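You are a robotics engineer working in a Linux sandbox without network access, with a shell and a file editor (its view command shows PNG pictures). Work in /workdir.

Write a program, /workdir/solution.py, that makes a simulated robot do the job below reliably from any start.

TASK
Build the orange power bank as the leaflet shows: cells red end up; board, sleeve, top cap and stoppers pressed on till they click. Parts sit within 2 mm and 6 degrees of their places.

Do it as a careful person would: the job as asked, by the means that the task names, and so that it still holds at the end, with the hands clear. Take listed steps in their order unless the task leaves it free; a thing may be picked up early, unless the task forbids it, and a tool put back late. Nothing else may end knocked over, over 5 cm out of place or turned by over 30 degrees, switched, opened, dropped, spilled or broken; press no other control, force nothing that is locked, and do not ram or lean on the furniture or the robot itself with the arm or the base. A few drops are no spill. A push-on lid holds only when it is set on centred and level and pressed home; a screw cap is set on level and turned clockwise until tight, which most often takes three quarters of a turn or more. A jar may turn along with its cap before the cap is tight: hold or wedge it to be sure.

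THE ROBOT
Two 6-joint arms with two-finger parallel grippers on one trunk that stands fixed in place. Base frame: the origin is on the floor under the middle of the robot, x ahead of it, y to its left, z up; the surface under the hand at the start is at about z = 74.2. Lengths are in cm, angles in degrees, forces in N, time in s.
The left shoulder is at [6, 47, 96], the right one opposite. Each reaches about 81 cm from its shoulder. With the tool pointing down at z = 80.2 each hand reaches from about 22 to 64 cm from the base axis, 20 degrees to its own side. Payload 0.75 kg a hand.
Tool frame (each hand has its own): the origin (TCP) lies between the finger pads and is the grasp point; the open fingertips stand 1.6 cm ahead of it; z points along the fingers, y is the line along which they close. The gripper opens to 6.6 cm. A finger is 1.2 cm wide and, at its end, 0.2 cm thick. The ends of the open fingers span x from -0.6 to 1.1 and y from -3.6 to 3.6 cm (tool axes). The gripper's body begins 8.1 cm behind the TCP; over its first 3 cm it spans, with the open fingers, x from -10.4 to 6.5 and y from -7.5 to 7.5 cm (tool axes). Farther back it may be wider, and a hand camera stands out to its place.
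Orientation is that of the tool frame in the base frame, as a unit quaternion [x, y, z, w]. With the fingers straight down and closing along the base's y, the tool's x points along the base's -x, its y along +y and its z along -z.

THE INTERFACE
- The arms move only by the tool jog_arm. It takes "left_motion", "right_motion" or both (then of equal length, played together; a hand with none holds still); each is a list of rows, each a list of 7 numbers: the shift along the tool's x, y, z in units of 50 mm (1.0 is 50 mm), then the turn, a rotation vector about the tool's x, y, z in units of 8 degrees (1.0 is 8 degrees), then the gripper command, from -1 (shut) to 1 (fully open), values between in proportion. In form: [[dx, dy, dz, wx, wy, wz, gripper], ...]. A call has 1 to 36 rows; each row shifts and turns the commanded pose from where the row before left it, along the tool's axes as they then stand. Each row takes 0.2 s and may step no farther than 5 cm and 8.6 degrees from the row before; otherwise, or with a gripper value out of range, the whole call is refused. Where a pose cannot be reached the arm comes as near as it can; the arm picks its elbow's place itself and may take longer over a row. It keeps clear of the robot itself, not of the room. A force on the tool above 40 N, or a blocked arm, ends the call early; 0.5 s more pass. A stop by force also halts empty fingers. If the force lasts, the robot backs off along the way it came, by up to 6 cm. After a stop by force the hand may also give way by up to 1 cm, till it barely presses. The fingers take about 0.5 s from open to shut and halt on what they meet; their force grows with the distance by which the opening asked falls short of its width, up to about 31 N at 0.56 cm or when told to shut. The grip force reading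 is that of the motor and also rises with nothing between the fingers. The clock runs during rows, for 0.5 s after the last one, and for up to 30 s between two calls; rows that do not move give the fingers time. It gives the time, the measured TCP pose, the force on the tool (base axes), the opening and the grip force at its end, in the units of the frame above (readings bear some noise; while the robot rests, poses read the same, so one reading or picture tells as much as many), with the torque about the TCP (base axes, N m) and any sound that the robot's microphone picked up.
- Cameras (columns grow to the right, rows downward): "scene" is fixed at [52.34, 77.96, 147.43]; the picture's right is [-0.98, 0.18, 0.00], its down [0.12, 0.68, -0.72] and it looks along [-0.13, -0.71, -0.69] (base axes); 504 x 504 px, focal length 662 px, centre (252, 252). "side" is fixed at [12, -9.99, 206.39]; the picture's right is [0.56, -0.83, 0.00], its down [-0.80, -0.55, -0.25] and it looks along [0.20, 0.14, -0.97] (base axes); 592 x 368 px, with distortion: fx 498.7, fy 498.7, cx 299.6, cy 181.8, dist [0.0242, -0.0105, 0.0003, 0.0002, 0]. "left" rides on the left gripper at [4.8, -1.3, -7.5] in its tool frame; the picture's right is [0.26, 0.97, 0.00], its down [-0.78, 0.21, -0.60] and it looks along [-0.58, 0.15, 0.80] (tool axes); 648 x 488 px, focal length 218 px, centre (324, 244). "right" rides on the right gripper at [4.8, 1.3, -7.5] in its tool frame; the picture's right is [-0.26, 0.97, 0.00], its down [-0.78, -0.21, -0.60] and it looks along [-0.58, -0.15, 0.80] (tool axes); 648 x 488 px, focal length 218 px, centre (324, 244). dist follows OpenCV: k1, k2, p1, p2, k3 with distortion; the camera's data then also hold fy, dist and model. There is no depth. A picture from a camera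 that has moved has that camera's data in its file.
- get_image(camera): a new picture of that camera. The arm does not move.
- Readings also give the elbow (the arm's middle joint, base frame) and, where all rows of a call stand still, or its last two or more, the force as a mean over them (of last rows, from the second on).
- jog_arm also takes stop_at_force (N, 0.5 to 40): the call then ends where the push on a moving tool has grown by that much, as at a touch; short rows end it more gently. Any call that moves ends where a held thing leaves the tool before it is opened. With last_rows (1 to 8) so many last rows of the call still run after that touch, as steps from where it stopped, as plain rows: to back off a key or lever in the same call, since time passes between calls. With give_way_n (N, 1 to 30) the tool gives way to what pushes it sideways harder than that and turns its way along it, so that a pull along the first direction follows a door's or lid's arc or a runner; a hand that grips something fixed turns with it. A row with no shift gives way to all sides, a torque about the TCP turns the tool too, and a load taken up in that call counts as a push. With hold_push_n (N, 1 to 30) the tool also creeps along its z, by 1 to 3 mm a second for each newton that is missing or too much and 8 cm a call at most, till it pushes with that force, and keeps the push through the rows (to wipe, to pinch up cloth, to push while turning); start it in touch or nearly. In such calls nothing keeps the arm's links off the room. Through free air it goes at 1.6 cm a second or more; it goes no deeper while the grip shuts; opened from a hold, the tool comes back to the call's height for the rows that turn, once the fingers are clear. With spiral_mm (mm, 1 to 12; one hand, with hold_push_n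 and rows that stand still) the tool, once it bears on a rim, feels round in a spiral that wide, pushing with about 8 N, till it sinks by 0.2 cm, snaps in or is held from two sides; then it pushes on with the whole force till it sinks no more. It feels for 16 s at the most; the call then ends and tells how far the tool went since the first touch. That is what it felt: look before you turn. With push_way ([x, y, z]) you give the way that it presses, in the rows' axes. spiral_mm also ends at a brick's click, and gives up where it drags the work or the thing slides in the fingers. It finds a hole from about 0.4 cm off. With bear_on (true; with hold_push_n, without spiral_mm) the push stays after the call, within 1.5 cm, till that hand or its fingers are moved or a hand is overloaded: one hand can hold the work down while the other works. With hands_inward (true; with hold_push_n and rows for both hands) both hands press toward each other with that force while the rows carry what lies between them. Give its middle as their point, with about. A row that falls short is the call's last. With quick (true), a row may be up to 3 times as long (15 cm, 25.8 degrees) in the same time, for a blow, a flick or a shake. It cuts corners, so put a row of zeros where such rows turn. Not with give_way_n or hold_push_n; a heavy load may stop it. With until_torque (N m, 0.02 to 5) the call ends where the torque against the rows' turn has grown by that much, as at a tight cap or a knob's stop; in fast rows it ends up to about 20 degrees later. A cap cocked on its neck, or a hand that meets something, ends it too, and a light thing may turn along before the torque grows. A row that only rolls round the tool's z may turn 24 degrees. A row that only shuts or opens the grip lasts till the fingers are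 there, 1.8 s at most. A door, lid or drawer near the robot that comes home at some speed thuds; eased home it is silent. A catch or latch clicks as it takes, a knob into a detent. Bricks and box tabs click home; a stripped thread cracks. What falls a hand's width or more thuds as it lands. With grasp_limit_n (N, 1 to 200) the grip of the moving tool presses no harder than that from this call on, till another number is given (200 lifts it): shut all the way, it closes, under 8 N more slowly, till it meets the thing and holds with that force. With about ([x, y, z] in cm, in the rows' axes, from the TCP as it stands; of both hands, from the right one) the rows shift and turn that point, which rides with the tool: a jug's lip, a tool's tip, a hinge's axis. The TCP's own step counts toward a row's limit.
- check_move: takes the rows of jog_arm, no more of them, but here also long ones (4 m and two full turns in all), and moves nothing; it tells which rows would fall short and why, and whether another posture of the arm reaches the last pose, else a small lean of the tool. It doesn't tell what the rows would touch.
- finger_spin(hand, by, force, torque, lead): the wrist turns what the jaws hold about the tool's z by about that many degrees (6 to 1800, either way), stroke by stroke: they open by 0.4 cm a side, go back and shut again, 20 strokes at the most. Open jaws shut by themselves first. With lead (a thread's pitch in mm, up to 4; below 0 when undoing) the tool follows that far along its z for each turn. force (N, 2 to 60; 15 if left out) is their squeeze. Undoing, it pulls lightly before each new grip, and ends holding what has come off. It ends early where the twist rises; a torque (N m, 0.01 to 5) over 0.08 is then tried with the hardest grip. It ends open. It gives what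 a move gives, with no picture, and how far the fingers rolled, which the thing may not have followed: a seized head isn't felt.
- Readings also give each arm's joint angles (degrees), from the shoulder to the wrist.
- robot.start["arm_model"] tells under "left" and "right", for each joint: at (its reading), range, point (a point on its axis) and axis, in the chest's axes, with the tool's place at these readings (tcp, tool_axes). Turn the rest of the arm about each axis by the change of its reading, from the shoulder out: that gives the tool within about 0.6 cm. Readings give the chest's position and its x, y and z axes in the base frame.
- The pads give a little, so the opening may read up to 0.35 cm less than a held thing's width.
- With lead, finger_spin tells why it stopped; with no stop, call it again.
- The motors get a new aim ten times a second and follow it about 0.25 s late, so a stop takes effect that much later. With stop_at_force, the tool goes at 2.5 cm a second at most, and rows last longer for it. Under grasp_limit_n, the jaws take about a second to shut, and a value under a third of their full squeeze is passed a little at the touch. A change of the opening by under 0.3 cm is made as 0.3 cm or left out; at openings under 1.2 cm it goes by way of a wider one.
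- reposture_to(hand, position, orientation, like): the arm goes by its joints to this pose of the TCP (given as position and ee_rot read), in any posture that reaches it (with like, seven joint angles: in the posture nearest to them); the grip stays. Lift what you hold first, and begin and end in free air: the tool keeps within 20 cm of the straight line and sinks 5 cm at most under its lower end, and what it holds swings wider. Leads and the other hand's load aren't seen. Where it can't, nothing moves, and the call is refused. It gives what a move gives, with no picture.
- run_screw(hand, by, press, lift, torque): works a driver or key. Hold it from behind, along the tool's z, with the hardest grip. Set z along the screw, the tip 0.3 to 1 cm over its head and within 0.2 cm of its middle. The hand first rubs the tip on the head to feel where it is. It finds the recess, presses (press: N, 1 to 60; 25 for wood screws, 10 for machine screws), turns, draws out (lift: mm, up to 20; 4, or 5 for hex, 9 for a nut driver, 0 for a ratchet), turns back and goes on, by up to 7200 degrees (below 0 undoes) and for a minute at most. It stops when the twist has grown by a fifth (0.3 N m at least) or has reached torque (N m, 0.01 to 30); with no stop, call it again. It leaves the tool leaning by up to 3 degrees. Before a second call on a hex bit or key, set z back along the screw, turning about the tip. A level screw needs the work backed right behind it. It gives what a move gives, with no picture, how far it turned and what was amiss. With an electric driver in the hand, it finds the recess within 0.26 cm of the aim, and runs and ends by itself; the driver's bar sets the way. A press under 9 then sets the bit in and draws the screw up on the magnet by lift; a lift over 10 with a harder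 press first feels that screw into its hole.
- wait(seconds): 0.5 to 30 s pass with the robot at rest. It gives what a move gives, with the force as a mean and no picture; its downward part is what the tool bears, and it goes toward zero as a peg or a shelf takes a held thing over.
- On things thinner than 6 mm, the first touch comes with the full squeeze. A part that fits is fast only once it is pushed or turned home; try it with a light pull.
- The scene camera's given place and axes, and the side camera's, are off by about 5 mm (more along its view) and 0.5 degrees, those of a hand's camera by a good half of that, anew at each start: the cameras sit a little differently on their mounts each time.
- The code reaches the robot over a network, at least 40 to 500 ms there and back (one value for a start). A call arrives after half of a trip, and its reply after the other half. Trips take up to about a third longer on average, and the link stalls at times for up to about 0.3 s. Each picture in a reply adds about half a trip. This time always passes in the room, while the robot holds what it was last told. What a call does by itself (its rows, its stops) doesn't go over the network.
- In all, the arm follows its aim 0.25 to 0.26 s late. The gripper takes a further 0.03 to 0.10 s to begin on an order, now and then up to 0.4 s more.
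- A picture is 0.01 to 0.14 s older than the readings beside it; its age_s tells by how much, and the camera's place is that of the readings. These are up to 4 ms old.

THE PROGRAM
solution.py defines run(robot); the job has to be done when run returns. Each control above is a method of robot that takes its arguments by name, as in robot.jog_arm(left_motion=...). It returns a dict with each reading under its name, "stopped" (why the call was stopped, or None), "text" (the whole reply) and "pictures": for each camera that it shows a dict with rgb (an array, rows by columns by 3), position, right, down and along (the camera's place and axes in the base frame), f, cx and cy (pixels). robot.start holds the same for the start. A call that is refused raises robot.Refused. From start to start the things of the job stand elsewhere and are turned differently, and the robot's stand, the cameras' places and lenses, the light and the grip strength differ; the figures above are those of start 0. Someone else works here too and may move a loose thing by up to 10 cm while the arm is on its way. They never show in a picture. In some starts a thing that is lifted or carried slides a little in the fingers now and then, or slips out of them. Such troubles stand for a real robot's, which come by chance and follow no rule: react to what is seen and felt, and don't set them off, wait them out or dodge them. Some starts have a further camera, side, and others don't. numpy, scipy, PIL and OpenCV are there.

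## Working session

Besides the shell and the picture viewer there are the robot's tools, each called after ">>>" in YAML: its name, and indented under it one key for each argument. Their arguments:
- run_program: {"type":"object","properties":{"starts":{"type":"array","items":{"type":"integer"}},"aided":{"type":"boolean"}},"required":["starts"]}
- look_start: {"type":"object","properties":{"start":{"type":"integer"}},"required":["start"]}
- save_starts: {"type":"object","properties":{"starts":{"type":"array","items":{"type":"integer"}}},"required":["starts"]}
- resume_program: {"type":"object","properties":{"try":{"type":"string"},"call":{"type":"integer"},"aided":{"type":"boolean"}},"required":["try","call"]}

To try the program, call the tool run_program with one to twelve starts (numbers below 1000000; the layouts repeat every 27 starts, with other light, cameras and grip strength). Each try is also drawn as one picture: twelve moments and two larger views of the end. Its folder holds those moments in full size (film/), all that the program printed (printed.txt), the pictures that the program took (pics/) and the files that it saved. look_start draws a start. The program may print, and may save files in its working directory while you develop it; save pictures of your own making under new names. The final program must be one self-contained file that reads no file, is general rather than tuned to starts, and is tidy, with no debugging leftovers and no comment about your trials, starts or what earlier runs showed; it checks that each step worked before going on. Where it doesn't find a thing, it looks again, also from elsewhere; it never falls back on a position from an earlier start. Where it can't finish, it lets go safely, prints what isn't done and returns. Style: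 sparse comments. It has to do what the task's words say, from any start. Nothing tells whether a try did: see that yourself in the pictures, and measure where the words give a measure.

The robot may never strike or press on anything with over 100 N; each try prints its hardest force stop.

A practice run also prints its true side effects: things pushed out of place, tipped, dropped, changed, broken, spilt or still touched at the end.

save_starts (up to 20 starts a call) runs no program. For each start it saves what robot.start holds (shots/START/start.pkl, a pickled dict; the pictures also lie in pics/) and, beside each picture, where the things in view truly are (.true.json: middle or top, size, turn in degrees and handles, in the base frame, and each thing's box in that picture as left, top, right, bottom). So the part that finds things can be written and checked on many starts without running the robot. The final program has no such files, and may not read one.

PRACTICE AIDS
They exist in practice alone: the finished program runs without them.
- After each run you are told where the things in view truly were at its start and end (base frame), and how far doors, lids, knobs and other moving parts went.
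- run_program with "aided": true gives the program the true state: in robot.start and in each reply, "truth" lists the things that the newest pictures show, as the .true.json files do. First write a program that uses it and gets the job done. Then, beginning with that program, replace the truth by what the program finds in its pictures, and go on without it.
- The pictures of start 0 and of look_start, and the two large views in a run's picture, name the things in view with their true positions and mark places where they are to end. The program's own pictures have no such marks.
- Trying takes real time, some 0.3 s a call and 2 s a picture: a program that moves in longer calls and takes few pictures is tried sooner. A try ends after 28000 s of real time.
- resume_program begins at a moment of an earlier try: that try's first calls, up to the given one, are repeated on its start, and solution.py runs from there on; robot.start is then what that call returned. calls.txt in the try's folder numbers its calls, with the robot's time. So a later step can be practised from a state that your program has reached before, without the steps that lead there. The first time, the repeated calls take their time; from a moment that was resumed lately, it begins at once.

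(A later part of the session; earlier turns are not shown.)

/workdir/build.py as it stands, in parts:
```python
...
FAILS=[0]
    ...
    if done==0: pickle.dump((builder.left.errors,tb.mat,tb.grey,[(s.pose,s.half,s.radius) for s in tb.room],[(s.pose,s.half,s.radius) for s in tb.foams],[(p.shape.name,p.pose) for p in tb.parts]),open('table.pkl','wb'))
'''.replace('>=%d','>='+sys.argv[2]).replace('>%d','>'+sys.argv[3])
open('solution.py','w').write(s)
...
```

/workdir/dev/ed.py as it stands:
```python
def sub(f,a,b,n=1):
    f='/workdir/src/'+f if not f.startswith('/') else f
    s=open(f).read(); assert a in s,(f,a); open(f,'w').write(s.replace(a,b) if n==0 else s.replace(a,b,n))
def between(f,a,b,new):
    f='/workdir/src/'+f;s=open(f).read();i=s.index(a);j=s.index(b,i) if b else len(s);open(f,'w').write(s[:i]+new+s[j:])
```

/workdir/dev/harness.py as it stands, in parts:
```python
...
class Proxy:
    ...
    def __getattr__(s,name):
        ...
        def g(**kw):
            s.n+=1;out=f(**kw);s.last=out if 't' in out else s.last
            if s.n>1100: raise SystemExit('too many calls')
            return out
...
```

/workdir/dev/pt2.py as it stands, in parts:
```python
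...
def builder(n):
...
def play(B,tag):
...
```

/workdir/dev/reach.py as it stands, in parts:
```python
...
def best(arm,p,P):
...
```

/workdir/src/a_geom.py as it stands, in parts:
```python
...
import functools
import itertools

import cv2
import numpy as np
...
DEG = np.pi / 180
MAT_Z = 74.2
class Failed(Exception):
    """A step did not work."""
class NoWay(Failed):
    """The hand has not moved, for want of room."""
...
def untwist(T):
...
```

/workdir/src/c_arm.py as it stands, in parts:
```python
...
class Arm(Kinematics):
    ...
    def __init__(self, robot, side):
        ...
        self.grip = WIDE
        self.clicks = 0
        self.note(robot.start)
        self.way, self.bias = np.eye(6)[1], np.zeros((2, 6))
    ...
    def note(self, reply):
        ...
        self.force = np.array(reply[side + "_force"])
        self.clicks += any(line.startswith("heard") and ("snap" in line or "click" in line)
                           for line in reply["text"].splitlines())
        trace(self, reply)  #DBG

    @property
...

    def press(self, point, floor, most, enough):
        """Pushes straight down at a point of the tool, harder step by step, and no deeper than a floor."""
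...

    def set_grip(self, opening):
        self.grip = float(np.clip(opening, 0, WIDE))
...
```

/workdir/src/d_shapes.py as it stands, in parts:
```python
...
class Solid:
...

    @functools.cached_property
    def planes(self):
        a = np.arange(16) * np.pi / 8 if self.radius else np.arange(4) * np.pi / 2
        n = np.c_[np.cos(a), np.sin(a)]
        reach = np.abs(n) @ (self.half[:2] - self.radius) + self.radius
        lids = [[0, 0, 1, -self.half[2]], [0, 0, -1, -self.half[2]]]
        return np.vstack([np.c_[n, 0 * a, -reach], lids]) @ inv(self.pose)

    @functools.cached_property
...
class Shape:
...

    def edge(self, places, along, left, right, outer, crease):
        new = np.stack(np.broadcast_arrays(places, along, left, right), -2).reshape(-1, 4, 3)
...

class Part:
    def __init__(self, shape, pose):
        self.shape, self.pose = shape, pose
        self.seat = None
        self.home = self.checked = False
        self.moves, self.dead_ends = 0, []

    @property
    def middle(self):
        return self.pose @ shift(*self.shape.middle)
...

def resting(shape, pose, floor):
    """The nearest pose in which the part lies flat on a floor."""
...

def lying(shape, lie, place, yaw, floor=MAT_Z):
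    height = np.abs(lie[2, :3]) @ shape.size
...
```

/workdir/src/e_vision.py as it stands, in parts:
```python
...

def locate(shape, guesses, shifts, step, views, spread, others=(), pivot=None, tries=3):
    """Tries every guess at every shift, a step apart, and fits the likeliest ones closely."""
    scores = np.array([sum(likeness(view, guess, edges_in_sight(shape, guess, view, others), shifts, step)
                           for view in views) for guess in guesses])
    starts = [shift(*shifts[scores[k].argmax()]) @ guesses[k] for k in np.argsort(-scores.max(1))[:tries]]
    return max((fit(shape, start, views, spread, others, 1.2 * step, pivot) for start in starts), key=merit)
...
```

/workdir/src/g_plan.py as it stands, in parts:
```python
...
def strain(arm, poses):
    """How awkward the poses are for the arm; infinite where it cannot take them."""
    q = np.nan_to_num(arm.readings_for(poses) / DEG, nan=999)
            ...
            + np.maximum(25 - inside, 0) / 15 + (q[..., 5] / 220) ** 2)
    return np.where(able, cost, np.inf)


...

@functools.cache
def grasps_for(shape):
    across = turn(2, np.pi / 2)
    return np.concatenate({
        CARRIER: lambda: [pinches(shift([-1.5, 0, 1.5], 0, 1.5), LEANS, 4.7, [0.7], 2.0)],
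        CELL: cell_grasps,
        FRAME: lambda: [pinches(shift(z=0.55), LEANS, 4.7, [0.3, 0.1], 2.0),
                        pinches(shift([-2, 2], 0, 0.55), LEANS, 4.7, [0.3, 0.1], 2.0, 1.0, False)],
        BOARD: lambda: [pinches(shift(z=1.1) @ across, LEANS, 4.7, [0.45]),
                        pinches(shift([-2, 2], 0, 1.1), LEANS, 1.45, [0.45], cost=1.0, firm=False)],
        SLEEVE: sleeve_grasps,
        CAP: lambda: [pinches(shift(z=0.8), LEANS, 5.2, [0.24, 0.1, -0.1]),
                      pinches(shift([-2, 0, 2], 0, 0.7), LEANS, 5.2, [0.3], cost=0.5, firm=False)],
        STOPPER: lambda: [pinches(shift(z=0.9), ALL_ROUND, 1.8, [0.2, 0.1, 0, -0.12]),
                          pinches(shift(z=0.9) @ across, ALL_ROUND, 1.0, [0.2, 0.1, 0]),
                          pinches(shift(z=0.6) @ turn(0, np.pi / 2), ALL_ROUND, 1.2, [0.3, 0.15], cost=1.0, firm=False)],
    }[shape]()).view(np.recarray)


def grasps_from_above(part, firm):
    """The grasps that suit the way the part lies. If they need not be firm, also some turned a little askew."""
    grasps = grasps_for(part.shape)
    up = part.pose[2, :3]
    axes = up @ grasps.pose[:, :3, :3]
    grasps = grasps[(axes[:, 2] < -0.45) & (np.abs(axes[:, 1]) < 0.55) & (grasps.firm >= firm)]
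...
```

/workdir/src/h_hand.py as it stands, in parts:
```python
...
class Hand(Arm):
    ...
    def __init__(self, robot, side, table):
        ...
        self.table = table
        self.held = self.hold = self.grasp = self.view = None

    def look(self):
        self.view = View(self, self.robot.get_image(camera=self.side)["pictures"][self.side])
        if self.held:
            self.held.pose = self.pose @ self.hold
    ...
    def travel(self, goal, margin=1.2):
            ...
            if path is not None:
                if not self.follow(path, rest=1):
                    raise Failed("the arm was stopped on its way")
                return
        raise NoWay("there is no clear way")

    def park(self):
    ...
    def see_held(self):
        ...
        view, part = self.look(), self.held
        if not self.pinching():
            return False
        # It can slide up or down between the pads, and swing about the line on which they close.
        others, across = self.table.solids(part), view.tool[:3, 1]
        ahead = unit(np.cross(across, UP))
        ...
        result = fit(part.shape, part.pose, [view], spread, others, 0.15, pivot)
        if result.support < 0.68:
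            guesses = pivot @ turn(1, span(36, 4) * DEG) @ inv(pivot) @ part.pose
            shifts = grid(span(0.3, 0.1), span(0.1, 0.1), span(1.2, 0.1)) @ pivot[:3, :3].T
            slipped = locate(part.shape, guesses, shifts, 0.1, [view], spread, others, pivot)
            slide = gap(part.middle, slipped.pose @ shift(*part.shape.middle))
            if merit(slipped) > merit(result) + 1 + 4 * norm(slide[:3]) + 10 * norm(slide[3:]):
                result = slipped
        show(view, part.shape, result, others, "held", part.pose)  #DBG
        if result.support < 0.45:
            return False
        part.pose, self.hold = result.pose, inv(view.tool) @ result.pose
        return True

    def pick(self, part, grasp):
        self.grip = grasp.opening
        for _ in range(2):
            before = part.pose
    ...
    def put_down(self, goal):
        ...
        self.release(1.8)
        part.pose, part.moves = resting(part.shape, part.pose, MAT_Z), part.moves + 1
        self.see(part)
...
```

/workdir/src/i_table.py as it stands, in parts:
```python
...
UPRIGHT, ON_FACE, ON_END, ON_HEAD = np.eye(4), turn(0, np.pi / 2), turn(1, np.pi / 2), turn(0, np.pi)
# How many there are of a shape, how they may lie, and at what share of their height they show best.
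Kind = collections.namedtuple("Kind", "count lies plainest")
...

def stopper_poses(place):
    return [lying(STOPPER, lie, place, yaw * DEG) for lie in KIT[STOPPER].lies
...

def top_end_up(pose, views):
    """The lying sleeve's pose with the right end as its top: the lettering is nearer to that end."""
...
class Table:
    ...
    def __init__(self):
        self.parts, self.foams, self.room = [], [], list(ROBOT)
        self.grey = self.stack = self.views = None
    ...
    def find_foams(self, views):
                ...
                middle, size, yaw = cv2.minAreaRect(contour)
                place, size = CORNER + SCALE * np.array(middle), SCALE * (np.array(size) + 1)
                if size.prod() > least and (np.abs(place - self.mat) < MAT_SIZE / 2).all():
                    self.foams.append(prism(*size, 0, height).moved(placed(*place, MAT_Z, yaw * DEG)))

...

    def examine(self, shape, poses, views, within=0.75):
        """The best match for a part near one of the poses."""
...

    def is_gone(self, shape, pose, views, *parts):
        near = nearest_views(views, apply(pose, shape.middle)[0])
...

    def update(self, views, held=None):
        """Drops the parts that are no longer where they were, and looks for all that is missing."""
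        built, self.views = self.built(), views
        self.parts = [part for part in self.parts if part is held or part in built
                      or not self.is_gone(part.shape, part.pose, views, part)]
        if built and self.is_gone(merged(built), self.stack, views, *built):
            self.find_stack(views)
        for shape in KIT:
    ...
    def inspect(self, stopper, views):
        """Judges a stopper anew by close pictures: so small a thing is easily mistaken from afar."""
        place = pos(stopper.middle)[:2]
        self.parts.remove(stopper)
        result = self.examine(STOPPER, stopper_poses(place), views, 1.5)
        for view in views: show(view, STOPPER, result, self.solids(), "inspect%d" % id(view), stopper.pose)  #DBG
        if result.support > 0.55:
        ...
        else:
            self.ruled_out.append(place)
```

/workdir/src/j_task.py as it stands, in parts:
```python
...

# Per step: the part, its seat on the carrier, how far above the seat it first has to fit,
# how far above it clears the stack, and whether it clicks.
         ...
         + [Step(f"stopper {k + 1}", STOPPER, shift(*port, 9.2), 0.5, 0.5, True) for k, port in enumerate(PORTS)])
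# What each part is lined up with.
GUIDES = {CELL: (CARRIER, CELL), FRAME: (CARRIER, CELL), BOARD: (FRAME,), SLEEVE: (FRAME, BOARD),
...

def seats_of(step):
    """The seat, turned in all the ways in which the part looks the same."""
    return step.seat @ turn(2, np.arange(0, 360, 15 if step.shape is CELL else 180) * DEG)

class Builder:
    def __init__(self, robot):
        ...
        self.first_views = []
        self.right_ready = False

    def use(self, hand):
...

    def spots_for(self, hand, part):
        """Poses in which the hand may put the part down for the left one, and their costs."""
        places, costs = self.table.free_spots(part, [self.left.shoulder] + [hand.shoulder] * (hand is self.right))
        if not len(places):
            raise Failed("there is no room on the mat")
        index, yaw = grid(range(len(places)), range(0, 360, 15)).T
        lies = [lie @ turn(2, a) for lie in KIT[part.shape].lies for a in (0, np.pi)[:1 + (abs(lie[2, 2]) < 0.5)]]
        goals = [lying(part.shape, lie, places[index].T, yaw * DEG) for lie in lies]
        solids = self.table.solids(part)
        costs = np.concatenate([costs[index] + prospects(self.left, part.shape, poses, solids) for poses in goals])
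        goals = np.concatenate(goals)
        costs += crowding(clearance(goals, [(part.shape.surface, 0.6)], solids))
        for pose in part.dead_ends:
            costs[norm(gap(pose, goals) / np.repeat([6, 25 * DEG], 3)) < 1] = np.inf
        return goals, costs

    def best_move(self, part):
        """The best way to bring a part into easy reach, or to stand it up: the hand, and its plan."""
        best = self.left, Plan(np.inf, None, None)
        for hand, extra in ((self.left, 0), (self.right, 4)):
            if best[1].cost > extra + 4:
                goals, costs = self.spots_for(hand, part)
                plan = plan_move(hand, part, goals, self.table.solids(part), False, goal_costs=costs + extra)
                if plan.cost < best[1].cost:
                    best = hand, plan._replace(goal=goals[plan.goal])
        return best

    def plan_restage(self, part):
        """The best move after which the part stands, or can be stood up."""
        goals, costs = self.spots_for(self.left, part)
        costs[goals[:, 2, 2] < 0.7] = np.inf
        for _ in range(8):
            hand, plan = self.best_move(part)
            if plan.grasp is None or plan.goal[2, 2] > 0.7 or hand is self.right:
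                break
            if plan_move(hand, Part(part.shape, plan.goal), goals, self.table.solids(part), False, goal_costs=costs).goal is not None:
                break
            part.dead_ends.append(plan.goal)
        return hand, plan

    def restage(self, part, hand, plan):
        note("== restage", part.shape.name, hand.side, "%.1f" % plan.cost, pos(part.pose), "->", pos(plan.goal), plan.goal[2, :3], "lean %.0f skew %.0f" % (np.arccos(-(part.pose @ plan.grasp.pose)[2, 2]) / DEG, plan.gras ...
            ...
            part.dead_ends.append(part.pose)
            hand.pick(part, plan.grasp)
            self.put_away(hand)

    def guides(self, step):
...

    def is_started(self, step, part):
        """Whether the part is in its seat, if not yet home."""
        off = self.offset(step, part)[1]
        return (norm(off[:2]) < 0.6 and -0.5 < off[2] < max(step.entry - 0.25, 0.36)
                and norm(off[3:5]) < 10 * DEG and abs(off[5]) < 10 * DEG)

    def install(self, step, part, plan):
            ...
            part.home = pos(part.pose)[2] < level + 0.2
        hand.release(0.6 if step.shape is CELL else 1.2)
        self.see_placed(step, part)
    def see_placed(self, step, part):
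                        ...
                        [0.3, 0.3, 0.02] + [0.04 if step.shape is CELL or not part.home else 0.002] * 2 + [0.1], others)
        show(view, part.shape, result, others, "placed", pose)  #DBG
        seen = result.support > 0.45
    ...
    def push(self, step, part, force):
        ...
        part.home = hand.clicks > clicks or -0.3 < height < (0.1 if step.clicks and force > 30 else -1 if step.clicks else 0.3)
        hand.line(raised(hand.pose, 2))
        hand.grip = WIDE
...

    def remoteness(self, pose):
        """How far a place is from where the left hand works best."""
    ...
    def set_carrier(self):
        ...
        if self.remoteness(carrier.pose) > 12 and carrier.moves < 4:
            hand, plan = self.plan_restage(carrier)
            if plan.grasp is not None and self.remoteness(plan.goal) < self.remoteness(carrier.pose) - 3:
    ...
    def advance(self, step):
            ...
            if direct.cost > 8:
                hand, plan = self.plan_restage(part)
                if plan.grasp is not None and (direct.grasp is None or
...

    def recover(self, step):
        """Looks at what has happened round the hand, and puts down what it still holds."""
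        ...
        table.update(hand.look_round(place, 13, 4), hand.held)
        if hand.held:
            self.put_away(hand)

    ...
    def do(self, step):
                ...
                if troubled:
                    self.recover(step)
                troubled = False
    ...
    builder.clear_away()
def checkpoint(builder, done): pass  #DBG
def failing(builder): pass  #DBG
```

```bash
cd /workdir && cp -r src /tmp/src_028 && python - <<'EOF'
import sys; sys.path.insert(0,'dev')
from ed import *
# ---- shapes
between('d_shapes.py','class Part:','    @property\n    def middle','''class Part:
    def __init__(self, shape, pose):
        self.shape, self.pose = shape, pose
        self.seat, self.checked = None, False
        self.moves, self.dead_ends = 0, []

''')
between('d_shapes.py','def resting(','def lying(','''def resting(shape, pose, floor=MAT_Z):
    """The pose into which the part falls on a level floor."""
    R = pose[:3, :3]
    face = (np.abs(R[2]) / shape.size).argmax()
    up = R[:, face] * np.sign(R[2, face])
    if shape is CELL and face < 2:
        up = unit(UP - R[:, 2] * R[2, 2])
    corner = -np.sign(R[2]) * shape.size / 2
    R = Rotation.from_rotvec(unit(np.cross(up, UP)) * np.arccos(min(up[2], 1))).as_matrix() @ R
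    middle = apply(pose, shape.middle + corner)[0] - R @ corner
    return make_pose([*middle[:2], floor + shape.size[face] / 2], R) @ shift(*-shape.middle)


''')
sub('d_shapes.py','''    def edge(self, places''','''    @functools.cached_property
    def body(self):
        """Points all through it, counted from its middle."""
        points = grid(*(np.linspace(-half, half, int(half / 0.6) + 3) for half in self.size / 2 - 0.02)) + self.middle
        inside = np.min([solid.distance(points) for solid in self.solids], 0) < 0.1
        return points[inside] - self.middle

    def edge(self, places''')
sub('f_calib.py','resting(part.shape, part.pose, MAT_Z)','resting(part.shape, part.pose)',0)
# steps move next to the shapes
s=open('src/j_task.py').read();i=s.index('# Per step:');j=s.index('# What each part is lined up with.')
steps=s[i:j];open('src/j_task.py','w').write(s[:i]+s[j:])
sub('d_shapes.py','\n\nclass Part:','\n'+steps+'\n\nclass Part:')

# ---- arm
sub('c_arm.py','        self.clicks = 0\n','        self.snapped, self.mishaps = False, []\n')
sub('c_arm.py','''        self.clicks += any(line.startswith("heard") and ("snap" in line or "click" in line)
                           for line in reply["text"].splitlines())
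        trace(self, reply)  #DBG
''','''        self.listen(reply)
        trace(self, reply)  #DBG

    def listen(self, reply):
        """Notes a part's clicking home, and its coming off again."""
        for line in reply["text"].splitlines():
            for sound in re.findall(r"\\b(snap|click|pop)", line) if line.startswith("heard") else []:
                self.snapped = sound != "pop"
''')
sub('a_geom.py','import itertools\n','import itertools\nimport re\n')
between('c_arm.py','    def press(','    def set_grip','''    def press(self, point, floor, most):
        """Pushes straight down at a point of the tool, harder step by step, till it clicks or is at the floor."""
        order, idle = self.ik(self.aim), self.force[2]
        J, start, push = self.jacobian(self.q), self.place_of(point), 0.0
        lever = J[2] + np.cross(J[3:].T, start - pos(self.pose))[:, 2]
        while not self.snapped and self.force[2] - min(idle, 0) < most - 1.5 and push < 2 * most:
            moved = self.place_of(point) - start
            if norm(moved[:2]) > 0.5 or start[2] + moved[2] < floor:
                break
            push += np.clip(most - self.force[2], 2, 6)
            if not self.send(np.array([order - push * lever / 100 / STIFFNESS]), rest=1):
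                return
            note("   push %.0f" % push, self.force, self.place_of(point) - start, "%.2f" % (self.place_of(point)[2] - floor), self.snapped)  #DBG
        self.way *= 0
        self.send(np.array([self.q + self.lag(self.q, self.way)]))

''')

# ---- planning
sub('g_plan.py','''    return np.where(able, cost, np.inf)
''','''    for T in arm.mishaps:
        apart, across = norm(pos(poses @ shift(*TIP)) - apply(T, TIP)[0]), norm(np.cross(poses[..., :3, 1], T[:3, 1]))
        cost += 45 * np.exp(-apart ** 2 - (across / 0.35) ** 2)
    return np.where(able, cost, np.inf)
''')
sub('g_plan.py','"""How awkward the poses are for the arm; infinite where it cannot take them."""','"""How awkward the poses are for the arm, or how like one that went wrong; infinite where it cannot take them."""')
between('g_plan.py','@functools.cache\ndef grasps_for','def grasps_from_above','''@functools.cache
def grasps_for(shape):
    across, flatwise = turn(2, np.pi / 2), turn(0, np.pi / 2)
    return np.concatenate({
        CARRIER: lambda: [pinches(shift([-1.5, 0, 1.5], 0, 1.5), LEANS, 4.7, [0.7], 2.0)],
        CELL: cell_grasps,
        FRAME: lambda: [pinches(shift(z=0.55), LEANS, 4.7, [0.3, 0.1], 2.0),
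                        pinches(shift([-2.4, 2.4], 0, 0.45), ALL_ROUND, 4.7, [0.2, 0], 2.0, 1.0, False),
                        pinches(shift(0, [-1.6, 1.6], 0.4) @ flatwise, ALL_ROUND, 0.8, [0.5], 2.0, 2.0, False)],
        BOARD: lambda: [pinches(shift(z=1.1) @ across, LEANS, 4.7, [0.45]),
                        pinches(shift([-2, 2], 0, 1.1), ALL_ROUND, 1.45, [0.45], cost=1.0, firm=False),
                        pinches(shift([-2.2, 2.2], 0, 0.08), ALL_ROUND, 3.0, [0.4], cost=3.0, firm=False)],
        SLEEVE: sleeve_grasps,
        CAP: lambda: [pinches(shift(z=0.8), LEANS, 5.2, [0.24, 0.1, -0.1]),
                      pinches(shift([-1.1, 1.1], 0, 0.8), LEANS, 5.2, [0.24, 0.1], cost=2.0),
                      pinches(shift([-2.6, 0, 2.6], 0, 0.7), ALL_ROUND, 5.2, [0.3, 0.15], cost=0.5, firm=False),
                      pinches(shift(0, [-1.9, 1.9], 0.5) @ flatwise, ALL_ROUND, 1.0, [0.5], 2.0, 2.0, False)],
        STOPPER: lambda: [pinches(shift(z=0.9), ALL_ROUND, 1.8, [0.2, 0.1, 0, -0.12]),
                          pinches(shift(z=0.9) @ across, ALL_ROUND, 1.0, [0.2, 0.1, 0]),
                          pinches(shift(z=0.6) @ flatwise, ALL_ROUND, 1.2, [0.3, 0.15], cost=1.0, firm=False)],
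    }[shape]()).view(np.recarray)


''')

# ---- hand
sub('h_hand.py','self.held = self.hold = self.grasp = self.view = None','self.target = self.held = self.hold = self.grasp = self.view = None')
sub('h_hand.py','''        self.view = View(self, self.robot.get_image(camera=self.side)["pictures"][self.side])
''','''        reply = self.robot.get_image(camera=self.side)
        self.listen(reply)
        self.view = View(self, reply["pictures"][self.side])
''')
sub('h_hand.py','''                if not self.follow(path, rest=1):
                    raise Failed("the arm was stopped on its way")
                return
        raise NoWay("there is no clear way")
''','''                if fumble(self, path): raise Failed("fumbled")  #DBG
                if self.follow(path, rest=1):
                    return
                break
        if not self.held or self.pinching():
            self.mishaps.append(goal)
        raise NoWay("there is no clear way") if path is None else Failed("the arm was stopped on its way")
''')
between('h_hand.py','        if result.support < 0.68:','        show(view, part.shape, result, others, "held"','''        if result.support < 0.68:
            swung = pivot @ turn(1, span(36, 4) * DEG) @ inv(pivot) @ part.pose
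            searches = (([part.pose], span(1.2, 0.1), span(1.2, 0.1)), (swung, span(0.4, 0.1), span(0.8, 0.1) - 0.4))
            slipped = [locate(part.shape, guesses, grid(along, span(0.1, 0.1), up) @ pivot[:3, :3].T, 0.1, [view],
                              spread, others, pivot) for guesses, along, up in searches]

            def credit(found):
                slide = untwist(inv(pivot) @ found.pose @ inv(part.pose) @ pivot)
                return (found.support - 0.5) * min(found.count, 40) - 2.5 * norm(slide[:3]) - 8 * norm(slide[3:])

            result = max([result] + [found for found in slipped if found.support > 0.55], key=credit)
''')
sub('h_hand.py','''        self.grip = grasp.opening
        for _ in range(2):''','''        self.target, self.grip, self.snapped = part, grasp.opening, False
        for _ in range(2):''')
sub('h_hand.py','''        if not self.pinching():
            self.set_grip(grasp.opening)
''','''        if not self.pinching():
            self.mishaps.append(goal)
            self.set_grip(grasp.opening)
''')
sub('h_hand.py','resting(part.shape, part.pose, MAT_Z), part.moves + 1','resting(part.shape, part.pose), part.moves + 1')
open('src/h_hand.py','a').write('def fumble(hand, path): return False  #DBG\n')

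# ---- table
between('i_table.py','# How many there are of a shape','def stopper_poses','''# How many there are of a shape, how they mostly lie, and at what share of their height they show best.
Kind = collections.namedtuple("Kind", "count lies plainest")
KIT = {SLEEVE: Kind(1, [ON_FACE, UPRIGHT, ON_END], 1.0), CELL: Kind(6, [UPRIGHT, ON_FACE], 0.55),
       CARRIER: Kind(1, [UPRIGHT], 1.0), CAP: Kind(1, [UPRIGHT], 1.0), FRAME: Kind(1, [UPRIGHT], 0.7),
       BOARD: Kind(1, [UPRIGHT], 0.3), STOPPER: Kind(2, [UPRIGHT, ON_END, ON_HEAD], 0.6)}
ROBOT = ([prism(30, 140, 60, 88), prism(37, 140, 60, 81)]
         + [prism(19, 19, 70, 104, 9.5, at=(6, y)) for y in (47, -47)])


def attitudes(shape, tilted):
    """Turns that cover the ways in which a part can lie: flat on a face, or tilted."""
    found = []
    for pitch in range(0, 181, 15):
        count = 1 if shape is CELL else max(2 * round(6 * np.sin(pitch * DEG)), 1)
        for roll in np.arange(count) * 180 / count:
            if tilted != (pitch % 90 == roll % 90 == 0):
                yaws = np.arange(0, 360 if pitch % 180 else 1 if shape is CELL else 180, 12)
                found += list(turn(2, yaws * DEG) @ turn(1, pitch * DEG) @ turn(2, roll * DEG))
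    return found


def relief(solids):
    """A chart of how high the solids stand above the mat."""
    heights = np.zeros(SIZE[::-1], np.float32)
    for solid in sorted(solids, key=lambda solid: solid.corners[:, 2].max()):
        rim = cv2.convexHull(np.int32(np.round((solid.corners[:, :2] - CORNER) / SCALE)))
        cv2.fillConvexPoly(heights, rim, solid.corners[:, 2].max() - MAT_Z)
    return heights


''')
between('i_table.py','def stopper_poses','def top_end_up','''def stopper_poses(place, floor=MAT_Z):
    return [lying(STOPPER, T, place, 0, floor) for T in attitudes(STOPPER, False)]


''')
sub('i_table.py','self.parts, self.foams, self.room = [], [], list(ROBOT)','self.parts, self.lost, self.foams, self.room = [], [], [], list(ROBOT)')
sub('i_table.py','SCALE * (np.array(size) + 1)','SCALE * (np.array(size) + 1)')
sub('i_table.py','self.foams.append(prism(*size, 0, height)','self.foams.append(prism(*size + 0.4, 0, height)')
between('i_table.py','    def examine(','    def is_gone','''    def fallen(self, part, views):
        """Where a lost part may have come to rest: in a seat, flat on the mat or on other things, or leaning."""
        shape, step = part.shape, 0.15 if part.shape is STOPPER else 0.3
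        for coming in STEPS[len(self.built()):]:
            if coming.shape is shape and self.built():
                yield variants(shape, self.stack @ coming.seat, span(15, 5), (0, -6, 6))
        spots = pos(part.middle)[:2] + grid(span(27 * step, step), span(27 * step, step))
        ground, near = relief(solids_of(self.parts) + self.foams), nearest_views(views, pos(part.middle), 4)
        for tilted in (False, True):
            found = []
            for T in attitudes(shape, tilted):
                body = apply(T, shape.body)
                z = (lookup(ground, (spots[:, None] + body[:, :2] - CORNER) / SCALE) - body[:, 2]).max(1)
                rise = z + body[:, 2].min()
                places = np.c_[spots, MAT_Z + z][(not tilted) | (rise > 0.03) & (rise < 0.6 + 9 * (shape is CELL))]
                if len(places) and near:
                    pose = shift(*places.mean(0)) @ T @ shift(*-shape.middle)
                    scores = scored(shape, pose, places - places.mean(0), step, near)
                    found.append((scores.max(), shift(*places[scores.argmax()] - places.mean(0)) @ pose))
            for _, pose in sorted(found, key=lambda entry: -entry[0])[:6]:
                yield variants(shape, pose, (-4, 0, 4), (0, -6, 6))

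    def examine(self, shape, poses, views, within=0.75):
        """The best match for a part near one of the poses."""
        heights = (-0.1, 0.15, 0.45, 0.8) if self.levelled else span(1.2, 0.3)
        near = nearest_views(views, apply(poses[0], shape.middle)[0])
        shifts = grid(span(within, 0.15), span(within, 0.15), (-0.2, 0) if shape is STOPPER else heights)
        tilt = 0.1 if shape in (BOARD, STOPPER) else 0.04
        result = locate(shape, poses, shifts, 0.15, near, [0.3, 0.3, 0.15, tilt, tilt, 0.1], self.solids(),
                        tries=6 if shape is STOPPER else 3)
        note("     hint", shape.name, apply(result.pose, shape.middle)[0], result.pose[2, :3], "%.2f %d" % result[1:3])  #DBG
        if shape is SLEEVE and abs(result.pose[2, 1]) > 0.7:
            result = result._replace(pose=top_end_up(result.pose, near))
        sunk = self.levelled and shape is not STOPPER and foot(Part(shape, result.pose)) < MAT_Z - 0.35
        astray = pos(result.pose)[1] < self.mat[1] - MAT_SIZE[1] / 2 - 2 and sureness(result) < 0.65
        return result._replace(support=0) if result.count < 40 or sunk or astray else result

    def find(self, shape, views):
        """Adds the missing parts of this shape, as far as the pictures show them."""
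        kind, results = KIT[shape], []
        wanted, lost = kind.count - len(self.of(shape)), [part for part in self.lost if part.shape is shape]
        if not wanted:
            return
        lies = kind.lies + [ON_HEAD] * (len(kind.lies) == 1 and len(lost))
        for poses in itertools.chain(([part.pose] for part in lost), self.hints(shape, views, wanted + 6, lies),
                                     *(self.fallen(part, views) for part in lost)):
            result = self.examine(shape, poses, views)
            results = distinct(shape, results + [result], solids_of(self.parts))
            if sum(sureness(result) > (0.7 if lost else 0.58) for result in results) >= wanted:
                break
        for result in results[:wanted]:
            part = lost.pop() if lost else Part(shape, None)
            part.pose, part.checked = result.pose, False
            self.parts.append(part)
        self.lost = [part for part in self.lost if part not in self.parts]

    def forget(self, part):
        self.parts.remove(part)
        self.lost.append(part)

''')
sub('i_table.py','''def top_end_up(''','''def sureness(result):
    """A match's support, marked down where little of the part is seen."""
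    return (result.support * result.count + 6) / (result.count + 25)


def distinct(shape, results, solids):
    """The fair matches, the best first, that lie neither in each other nor in the solids."""
    kept = []
    for result in sorted(results, key=lambda result: (0.45 - result.support) * result.count):
        part = Part(shape, result.pose)
        if result.support > 0.45 and all(solid.distance(pos(part.middle)) > 0 for solid in solids):
            kept.append(result)
            solids = solids + [prism(*shape.size[:2], 0, shape.size[2]).moved(part.pose)]
    return kept


def top_end_up(''')
between('i_table.py','    def update(','        if built and self.is_gone','''    def update(self, views, held=None):
        """Forgets the parts that are no longer where they were, and looks for all that is missing."""
        built, self.views = self.built(), views
        for part in [part for part in self.parts if part is not held and part not in built]:
            if self.is_gone(part.shape, part.pose, views, part):
                self.forget(part)
''')
between('i_table.py','        place = pos(stopper.middle)[:2]','        for view in views: show','''        place, floor = pos(stopper.middle)[:2], foot(stopper) if foot(stopper) > MAT_Z + 1 else MAT_Z
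        self.parts.remove(stopper)
        result = self.examine(STOPPER, [stopper.pose] + stopper_poses(place, floor), views, 1.5)
''')
sub('e_vision.py','''def locate(shape''','''def scored(shape, pose, shifts, step, views, others=()):
    return sum(likeness(view, pose, edges_in_sight(shape, pose, view, others), shifts, step) for view in views)


def locate(shape''')
sub('e_vision.py','''    scores = np.array([sum(likeness(view, guess, edges_in_sight(shape, guess, view, others), shifts, step)
                           for view in views) for guess in guesses])
''','''    scores = np.array([scored(shape, guess, shifts, step, views, others) for guess in guesses])
''')
EOF
grep -n "home\|clicks" src/j_task.py | cut -c1-150
```

```text
204:        """Whether the part is in its seat, if not yet home."""
213:        clicks, level = hand.clicks, MAT_Z + seat[2, 3]
219:                if hand.clicks > clicks or self.is_started(step, part):
224:        if step.clicks:
225:            part.home = hand.press(pos(hand.hold), level - 0.3, 28, lambda: hand.clicks > clicks)
227:            part.home = pos(part.pose)[2] < level + 0.2
239:        heights = [0] if part.home else np.arange(0, max(off[2], 0) + 0.1, 0.1)
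241:                        [0.3, 0.3, 0.02] + [0.04 if step.shape is CELL or not part.home else 0.002] * 2 + [0.1], others)
247:        if not seen and not (part.home and step.clicks):
248:            part.home = False
252:        """Pushes the part home with the fingertips, and feels how high it stands."""
256:        level, clicks = MAT_Z + step.seat[2, 3] + face, hand.clicks
261:        hand.press(TIP, level - 0.3, force, lambda: hand.clicks > clicks)
263:        note("  pushed %.2f" % height, hand.force, hand.clicks - clicks)  #DBG
264:        part.home = hand.clicks > clicks or -0.3 < height < (0.1 if step.clicks and force > 30 else -1 if step.clicks else 0.3)
271:        """Gets a part that is in its seat home."""
272:        for force in (28, 35) if step.clicks else (16, 28):
273:            if not part.home:
275:        if part.home:
278:        return part.home
301:        if any((part.home or self.is_started(step, part)) and self.finish(step, part) for part in parts):
345:        trouble, troubled = "it did not go home", False
```

```bash
cd /workdir && python - <<'EOF'
import sys; sys.path.insert(0,'dev')
from ed import *
sub('d_shapes.py','self.seat, self.checked = None, False','self.seat = self.lost_at = None\n        self.checked = False')
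sub('i_table.py','''        self.parts.remove(part)
        self.lost.append(part)
''','''        self.parts.remove(part)
        self.lost.append(part)
        part.lost_at = part.pose
''')
sub('i_table.py','''        else:
            self.ruled_out.append(place)
''','''            return
        self.ruled_out.append(place)
        if stopper.lost_at is not None:
            stopper.pose = stopper.lost_at
            self.lost.append(stopper)
''')
sub('i_table.py','''        return result._replace(support=0) if result.count < 40 or sunk or astray else result
''','''        false = shape is STOPPER and any(norm(pos(result.pose)[:2] - place) < 1 for place in self.ruled_out)
        return result._replace(support=0) if result.count < 40 or sunk or astray or false else result
''')

sub('j_task.py','''

def seats_of''','''# Turns about x and y, in degrees, from which a part that lies the wrong way may be let fall the last bit.
FLAT_TIPS = [(0, 180), (0, 25), (0, 50), (0, 62), (25, 0), (50, 0)]
TIPS = {FRAME: FLAT_TIPS + [(0, 72)], CAP: FLAT_TIPS + [(0, 72)], BOARD: FLAT_TIPS, STOPPER: [(0, 70), (0, 110), (20, 0)]}


def releases(part):
    """The attitudes in which a part may be put down."""
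    rolls = np.arange(0, 360, 45 if part.shape is CELL else 180) * DEG
    tips = [turn(0, x * DEG) @ turn(1, y * DEG) for x, y in TIPS.get(part.shape, []) if part.pose[2, 2] < 0.7]
    return [lie @ turn(2, roll) for lie in KIT[part.shape].lies + tips for roll in (rolls if abs(lie[2, 2]) < 0.99 else [0])]


def seats_of''')
sub('j_task.py','        self.right_ready = False\n','        self.right_ready = self.sunk = False\n')
between('j_task.py','    def spots_for(','    def restage(','''    def spots_for(self, hand, part):
        """Poses in which the hand may let the part go for the left one, their costs, and which leave it upright."""
        places, costs = self.table.free_spots(part, [self.left.shoulder] + [hand.shoulder] * (hand is self.right))
        if not len(places):
            raise Failed("there is no room on the mat")
        index, yaw = grid(range(len(places)), range(0, 360, 15)).T
        shape, solids, found = part.shape, self.table.solids(part), []
        for lie in releases(part):
            goals = lying(shape, lie, places[index].T, yaw * DEG)
            fall = inv(goals[0]) @ resting(shape, goals[0])
            cost = costs[index] + prospects(self.left, shape, goals @ fall, solids) + 8 * norm(untwist(fall)[3:])
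            cost += crowding(clearance(goals @ fall, [(shape.surface, 0.6)], solids))
            for pose in part.dead_ends:
                cost[norm(gap(pose, goals @ fall) / np.repeat([6, 25 * DEG], 3)) < 1] = np.inf
            found.append((goals, cost, (goals @ fall)[:, 2, 2] > 0.7))
        return [np.concatenate(column) for column in zip(*found)]

    def best_move(self, part):
        """The best way to bring a part into easy reach, or to stand it up: the hand, and its plan."""
        best = self.left, Plan(np.inf, None, None)
        for hand, extra in ((self.left, 0), (self.right, 4)):
            if best[1].cost > extra + 4:
                goals, costs, _ = self.spots_for(hand, part)
                plan = plan_move(hand, part, goals, self.table.solids(part), False, goal_costs=costs + extra)
                if plan.cost < best[1].cost:
                    best = hand, plan._replace(goal=resting(part.shape, goals[plan.goal]))
        return best

    def plan_restage(self, part):
        """The best move after which the part stands, or lies so that it can be turned further."""
        for _ in range(8):
            hand, plan = self.best_move(part)
            if plan.grasp is None or plan.goal[2, 2] > 0.7 or hand is self.right:
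                break
            after = Part(part.shape, plan.goal)
            goals, costs, upright = self.spots_for(hand, part)
            useful = upright | (plan.goal[2, 2] < -0.7) & (goals[:, 2, 2] > -0.5)
            onward = plan_move(hand, after, goals[useful], self.table.solids(part), False, goal_costs=costs[useful])
            if onward.grasp is not None or part.shape is STOPPER and plan.goal[2, 2] > -0.7:
                break
            part.dead_ends.append(plan.goal)
        return hand, plan

''')
sub('j_task.py','''        off = self.offset(step, part)[1]
        return (norm(off[:2]) < 0.6''','''        off = self.offset(step, part)[1]
        if self.is_home(step):
            return norm(off[:3]) < 1.2
        return (norm(off[:2]) < 0.6''')
sub('j_task.py','''    def is_started(''','''    def is_home(self, step):
        return self.left.snapped if step.clicks else self.sunk

    def is_started(''')
sub('j_task.py','''        hand.pick(part, plan.grasp)
        clicks, level = hand.clicks, MAT_Z + seat[2, 3]
''','''        self.sunk, level = False, MAT_Z + seat[2, 3]
        hand.pick(part, plan.grasp)
''')
sub('j_task.py','if hand.clicks > clicks or self.is_started(step, part):','if self.is_started(step, part):')
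between('j_task.py','''        if step.clicks:
            part.home =''','        hand.release(0.6','''        if step.clicks:
            hand.press(pos(hand.hold), level - 0.3, 28)
        self.sunk = pos(part.pose)[2] < level + 0.2
''')
between('j_task.py','        heights = [0] if part.home','        show(view, part.shape, result, others, "placed"','''        home = self.is_home(step)
        heights = [0] if home else np.arange(0, max(off[2], 0) + 0.1, 0.1)
        tilt = 0.002 if home and step.shape is not CELL else 0.04
        result = locate(step.shape, [pose], grid(span(0.6, 0.1), span(0.6, 0.1), heights), 0.1, [view],
                        [0.3, 0.3, 0.02, tilt, tilt, 0.1], others)
''')
sub('j_task.py','''        if not seen and not (part.home and step.clicks):
            part.home = False
''','''        if not seen and not (home and step.clicks):
            self.sunk = False
''')
sub('j_task.py','level, clicks = MAT_Z + step.seat[2, 3] + face, hand.clicks','level, hand.target = MAT_Z + step.seat[2, 3] + face, part')
between('j_task.py','        hand.press(TIP, level - 0.3, force,','        hand.line(raised(hand.pose, 2))','''        hand.press(TIP, level - 0.3, force)
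        note("  pushed %.2f" % (hand.place_of(TIP)[2] - level), hand.force, hand.snapped)  #DBG
        self.sunk = abs(hand.place_of(TIP)[2] - level) < 0.3
''')
between('j_task.py','            if not part.home:\n                self.push','    def remoteness','''            if not self.is_home(step):
                self.push(step, part, force)
        if not self.is_home(step):
            return False
        part.seat = self.offset(step, part)[0]
        self.table.move_stack(self.table.stack if step.shape in (CELL, STOPPER) else part.pose @ inv(part.seat))
        self.left.snapped = self.sunk = False
        return True

''')
sub('j_task.py','if any((part.home or self.is_started(step, part)) and self.finish','if any(self.is_started(step, part) and self.finish')
between('j_task.py','    def recover(','        if hand.held:\n            self.put_away','''    def recover(self):
        """Looks at what has become of the part in hand, and puts it down if it is still held."""
        hand, table = self.hand, self.table
        if hand.held and not hand.see_held() and not hand.pinching():
            hand.held.pose, hand.held = resting(hand.held.shape, hand.held.pose), None
        doubted = hand.target if hand.target in table.parts and hand.target.seat is None and not hand.held else None
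        place = pos(doubted.middle) if doubted else hand.place_of(TIP)
        hand.line(raised(hand.pose, 2.5))
        if not hand.held:
            hand.set_grip(WIDE)
        views = hand.look_round(np.r_[place[:2], MAT_Z + 1], 13, 4)
        if doubted and not hand.snapped:
            table.forget(doubted)
        table.update(views, hand.held)
''')
sub('j_task.py','self.recover(step)','self.recover()')
sub('j_task.py','goals, costs = self.spots_for(hand, part)\n            if hand.grasp.skew','goals, costs, _ = self.spots_for(hand, part)\n            if hand.grasp.skew')
EOF
cat dev/pt2.py
```

```text
# offline planner on surveyed tables
from sv import *
from j_task import *
import j_task
j_task.note=lambda *a:0
start=pickle.load(open('/workdir/dev/sv_27.pkl','rb'))['start']
SH={s.name:s for s in KIT}
def builder(n):
    B=Builder(FakeRobot(start));tb=B.table
    e,tb.mat,tb.grey,room,foams,parts=pickle.load(open(f'/workdir/dev/tab_{n}.pkl','rb'))
    tb.room=[Solid(*s) for s in room];tb.foams=[Solid(*s) for s in foams];tb.parts=[Part(SH[a],b) for a,b in parts];tb.levelled=True
    for p in tb.parts: p.checked=True
    return B
def play(B,tag):
    tb=B.table;log=[];t0=time.time()
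    def restage(part,hand,plan):
        log.append('%s:%s%.0f/l%.0f/s%.0f%s'%(part.shape.name[:3],hand.side[0].upper(),plan.cost,np.arccos(-(part.pose@plan.grasp.pose)[2,2])/DEG,plan.grasp.skew/DEG,'' if plan.goal[2,2]>.7 else '~'));part.pose=plan.goal;part.moves+=1
    def install(step,part,plan):
        log.append('%s%.0f/%.0f'%(step.shape.name[:2],plan.cost,np.arccos(-plan.grasp.pose[2,2])/DEG));part.pose=tb.stack@seats_of(step)[plan.goal];part.home=True
    B.restage,B.install=restage,install
    try:
        for step in STEPS:
            for _ in range(6):
                if B.advance(step): break
            else: raise Failed('loop '+step.name)
            if step.shape is CARRIER: log.append('[%.0f]'%norm((pos(tb.stack)-B.left.shoulder)[:2]))
    except Failed as e: log.append('FAILED '+str(e))
    print(tag,'%.0fs'%(time.time()-t0),' '.join(log),flush=True)
if __name__=='__main__':
  for n in list(map(int,sys.argv[1:])):
    for flip in (0,1):
        B=builder(n)
        if flip:
            L=[p for p in B.table.parts if p.pose[2,2]<.5]
            if not L: continue
            for p in L: p.pose=p.middle@turn(0 if p.shape is STOPPER else 1,np.pi)@shift(*-p.shape.middle) if p.shape is not STOPPER else nudged(p.pose,pos(p.middle),np.r_[0,0,0,0,0,np.pi])
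        play(B,f'{n} {flip}')
```

```bash
cd /workdir && python - <<'EOF'
import sys; sys.path.insert(0,'dev')
from ed import *
between('j_task.py','    def plan_restage(','    def restage(','''    def plan_restage(self, step, part):
        """The best move after which the part stands, or lies so that it can be stood up or built in."""
        for _ in range(8):
            hand, plan = self.best_move(part)
            if plan.grasp is None or plan.goal[2, 2] > 0.7 or hand is self.right:
                break
            goals, costs, upright = self.spots_for(hand, part)
            useful = upright | (plan.goal[2, 2] < -0.7) & (goals[:, 2, 2] > -0.5)
            onward = plan_move(hand, Part(part.shape, plan.goal), goals[useful], self.table.solids(part), False,
                               goal_costs=costs[useful])
            if min(onward.cost, self.plan_install(step, part, plan.goal).cost) < np.inf:
                break
            part.dead_ends.append(plan.goal)
        return hand, plan

''')
sub('j_task.py','self.plan_restage(carrier)','self.plan_restage(STEPS[0], carrier)')
sub('j_task.py','hand, plan = self.plan_restage(part)','hand, plan = self.plan_restage(step, part)')
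sub('/workdir/dev/pt2.py','part.home=True','B.sunk=B.left.snapped=True')
sub('/workdir/dev/pt2.py','part.pose=plan.goal;','part.dead_ends.append(part.pose);part.pose=plan.goal;')
sub('/workdir/dev/pt2.py','def play(B,tag):','def play(B,tag,steps=STEPS):')
sub('/workdir/dev/pt2.py','for step in STEPS:','for step in steps:')
EOF
cat > dev/pt3.py <<'EOF'
# odd lies
from pt2 import *
rng=np.random.default_rng(int(sys.argv[1]))
cases=[(6,ON_HEAD),(6,ON_FACE),(7,ON_HEAD),(7,ON_END),(7,ON_FACE),(8,ON_HEAD),(8,turn(0,118*DEG)),(9,ON_END),(9,ON_HEAD),(10,ON_HEAD),(10,ON_END),(10,ON_FACE),(11,ON_HEAD),(11,ON_FACE),(11,ON_END)]
for k,lie in cases:
  for rep in range(2):
    B=builder(rng.choice([1,2,14,15]));tb=B.table
    c=tb.of(CARRIER)[0]
    if B.remoteness(c.pose)>12:
        c.pose=B.best_move(c)[1].goal
    for st in STEPS[:k]:
        p=tb.loose(st.shape)[0];p.seat=st.seat
        if st.shape is CARRIER: tb.move_stack(p.pose)
    tb.move_stack(tb.stack)
    sh=STEPS[k].shape;p=tb.loose(sh)[0]
    tb.parts=[q for q in tb.parts if q is p or q.seat is not None or q.shape is not sh]
    while True:
        p.pose=lying(sh,lie,np.array([rng.uniform(28,55),rng.uniform(0,38)]),rng.uniform(0,6.28))
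        if clearance(p.pose[None],[(sh.surface,0)],tb.solids(p))[0]>1: break
    play(B,f'{sh.name} {lie[2,:3]} at {pos(p.middle)[:2].round()} d{norm(pos(p.middle)[:2]-pos(tb.stack)[:2]):.0f}',[STEPS[k]])
EOF
(timeout 550 python dev/pt3.py 1 > /tmp/p1.txt 2>&1 &) ; timeout 550 python dev/pt2.py 0 2 4 7 10 21 22 > /tmp/p2.txt 2>&1; cat /tmp/p1.txt /tmp/p2.txt | cut -c1-260
```

```text
cell [ 0.  0. -1.] at [39. 21.] d11 39s cel:L44/l48/s0~ cel:L13/l36/s0 ce4/6
cell [ 0.  0. -1.] at [49. 12.] d11 11s FAILED the cell cannot be reached
cell [0. 1. 0.] at [48. 11.] d17 10s cel:L13/l30/s0 ce4/6
cell [0. 1. 0.] at [54. 37.] d28 13s cel:L38/l12/s10~ cel:L11/l36/s0 ce4/0
frame [ 0.  0. -1.] at [42.  4.] d17 66s fra:L116/l12/s0~ fra:L31/l36/s0 fr3/6
frame [ 0.  0. -1.] at [32. 31.] d15 21s fra:L102/l6/s0~ fra:L32/l36/s0 fr4/12
frame [-1.  0.  0.] at [52. 18.] d22 3s fr10/48
frame [-1.  0.  0.] at [28. 25.] d17 4s fr10/54
frame [0. 1. 0.] at [44.  1.] d20 3s fra:L18/l12/s0 fr3/6
frame [0. 1. 0.] at [53. 31.] d31 2s fra:L20/l12/s0 fr3/6
board [ 0.  0. -1.] at [50.  2.] d16 203s boa:L119/l12/s0~ boa:L117/l6/s0~ boa:L118/l6/s0~ boa:L120/l18/s0~ FAILED the board cannot be reached
0 0 55s car:L12/l0/s0 [30] ce1/0 ce1/0 ce2/0 ce2/0 ce5/12 ce5/0 fra:R19/l18/s0 fr3/0 bo3/0 sle:L58/l32/s-30~ sle:L21/l38/s0 sl4/0 ca6/0 st4/6 st5/12
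0 1 48s car:L12/l0/s0 [30] ce1/0 ce1/0 ce2/0 ce2/0 ce5/12 ce5/0 fra:R19/l18/s0 fr3/0 bo3/0 sle:L21/l45/s0 sl4/0 ca6/0 st4/6 st5/12
2 0 39s [52] ce1/0 ce2/0 ce2/6 ce2/6 ce5/18 cel:L17/l18/s0 ce4/6 fr3/6 bo8/18 sle:L16/l45/s0 sl4/0 ca6/0 st3/0 st5/12
2 1 41s [52] ce1/0 ce2/0 ce2/6 ce2/6 ce5/18 cel:L14/l36/s0 ce5/6 fr3/6 bo8/18 sle:L38/l32/s0~ sle:L14/l45/s0 sl4/0 ca6/0 st3/0 st5/12
4 0 54s car:R25/l24/s0 [52] ce1/0 ce1/0 ce2/6 ce2/0 ce5/6 ce4/0 fr5/6 bo3/6 sle:L45/l32/s-10~ sle:L13/l45/s0 sl4/0 ca7/0 st4/6 st9/30
4 1 52s car:R25/l24/s0 [52] ce1/0 ce1/0 ce2/6 ce2/0 ce5/6 ce4/0 fr5/6 bo3/6 sle:L44/l32/s-20~ sle:L14/l32/s0 sl4/0 ca7/0 st4/6 st9/30
7 0 45s [30] ce1/0 ce2/0 ce2/0 ce2/0 ce5/0 ce5/12 fr3/0 bo2/0 sle:L13/l45/s0 sl4/0 ca6/0 st3/6 sto:L14/l30/s-10 st2/0
7 1 49s [30] ce1/0 ce2/0 ce2/0 ce2/0 ce5/0 ce5/12 fr3/0 bo2/0 sle:L35/l32/s0~ sle:L13/l45/s0 sl4/0 ca6/0 st3/6 sto:L14/l30/s-10 st2/0
10 0 43s car:L13/l6/s0 [50] ce1/0 ce1/0 ce2/0 ce2/0 ce5/6 ce5/18 fr4/6 bo2/0 sle:L15/l52/s0 sl4/0 ca8/0 st3/0 st6/12
10 1 43s car:L13/l6/s0 [50] ce1/0 ce1/0 ce2/0 ce2/0 ce5/6 ce5/18 fr4/6 bo2/0 sle:L37/l32/s0~ sle:L14/l45/s0 sl4/0 ca8/0 st3/0 st6/12
21 0 53s car:L4/l6/s0 [48] ce1/0 ce1/0 ce2/6 ce2/0 ce5/6 ce7/24 fr4/6 boa:L10/l24/s0 bo2/0 sle:L19/l32/s0 sl4/0 ca6/0 st3/6 sto:L37/l14/s0~ sto:L19/l48/s0 st3/0
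```

```bash
cd /workdir && cat /tmp/p1.txt | tail -3 | cut -c1-200; python - <<'EOF'
import sys; sys.path.insert(0,'dev')
from ed import *
between('j_task.py','FLAT_TIPS =','\n\n\ndef releases','''TIPS = {CELL: [(0, 180), (0, 120), (0, 140)], STOPPER: [(0, 70), (0, 110), (20, 0)],
        **dict.fromkeys((FRAME, BOARD, CAP), [(0, 180), (0, 25), (0, 50), (0, 62), (0, 72), (25, 0), (50, 0)])}''')
sub('/workdir/build.py','def checkpoint(builder, done):','''PF=eval(%r);RNG=[];FUMBLED=collections.Counter()
def fumble(hand,path):
    if not hand.held: return False
    if not RNG: RNG.append(np.random.default_rng(int(abs(hand.errors).sum()*1e6)))
    name=hand.held.shape.name
    if FUMBLED[id(hand.held)] or RNG[0].random()>=PF.get(name,0): return False
    FUMBLED[id(hand.held)]+=1;k=RNG[0].integers(1,len(path)+1)
    hand.follow(path[:k]);note('~~ FUMBLE',name,pos(hand.pose@hand.hold@shift(*hand.held.shape.middle)),'stack',pos(hand.table.stack) if hand.table.built() else None)
    hand.grip=min(hand.opening+1.0,WIDE)
    if k<len(path): hand.follow(path[k:k+3])
    else: hand.set_grip(hand.grip)
    hand.line(raised(hand.pose,1.5));hand.set_grip(0);FAILS[0]-=1
    return True
def checkpoint(builder, done):''')
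sub('/workdir/build.py',"""'''.replace('>=%d'""","""'''.replace('%r',repr(sys.argv[4] if len(sys.argv)>4 else '{}')).replace('>=%d'""")
sub('/workdir/dev/harness.py','s.n>1100','s.n>1900')
EOF
python build.py dbg 5 1500 "dict(cell=.2,frame=.6,board=.6,sleeve=.35,cap=.6,stopper=.5)"; python -c "import solution"
```

```text
frame [0. 1. 0.] at [44.  1.] d20 3s fra:L18/l12/s0 fr3/6
frame [0. 1. 0.] at [53. 31.] d31 2s fra:L20/l12/s0 fr3/6
board [ 0.  0. -1.] at [50.  2.] d16 203s boa:L119/l12/s0~ boa:L117/l6/s0~ boa:L118/l6/s0~ boa:L120/l18/s0~ FAILED the board cannot be reached
2267 lines
```

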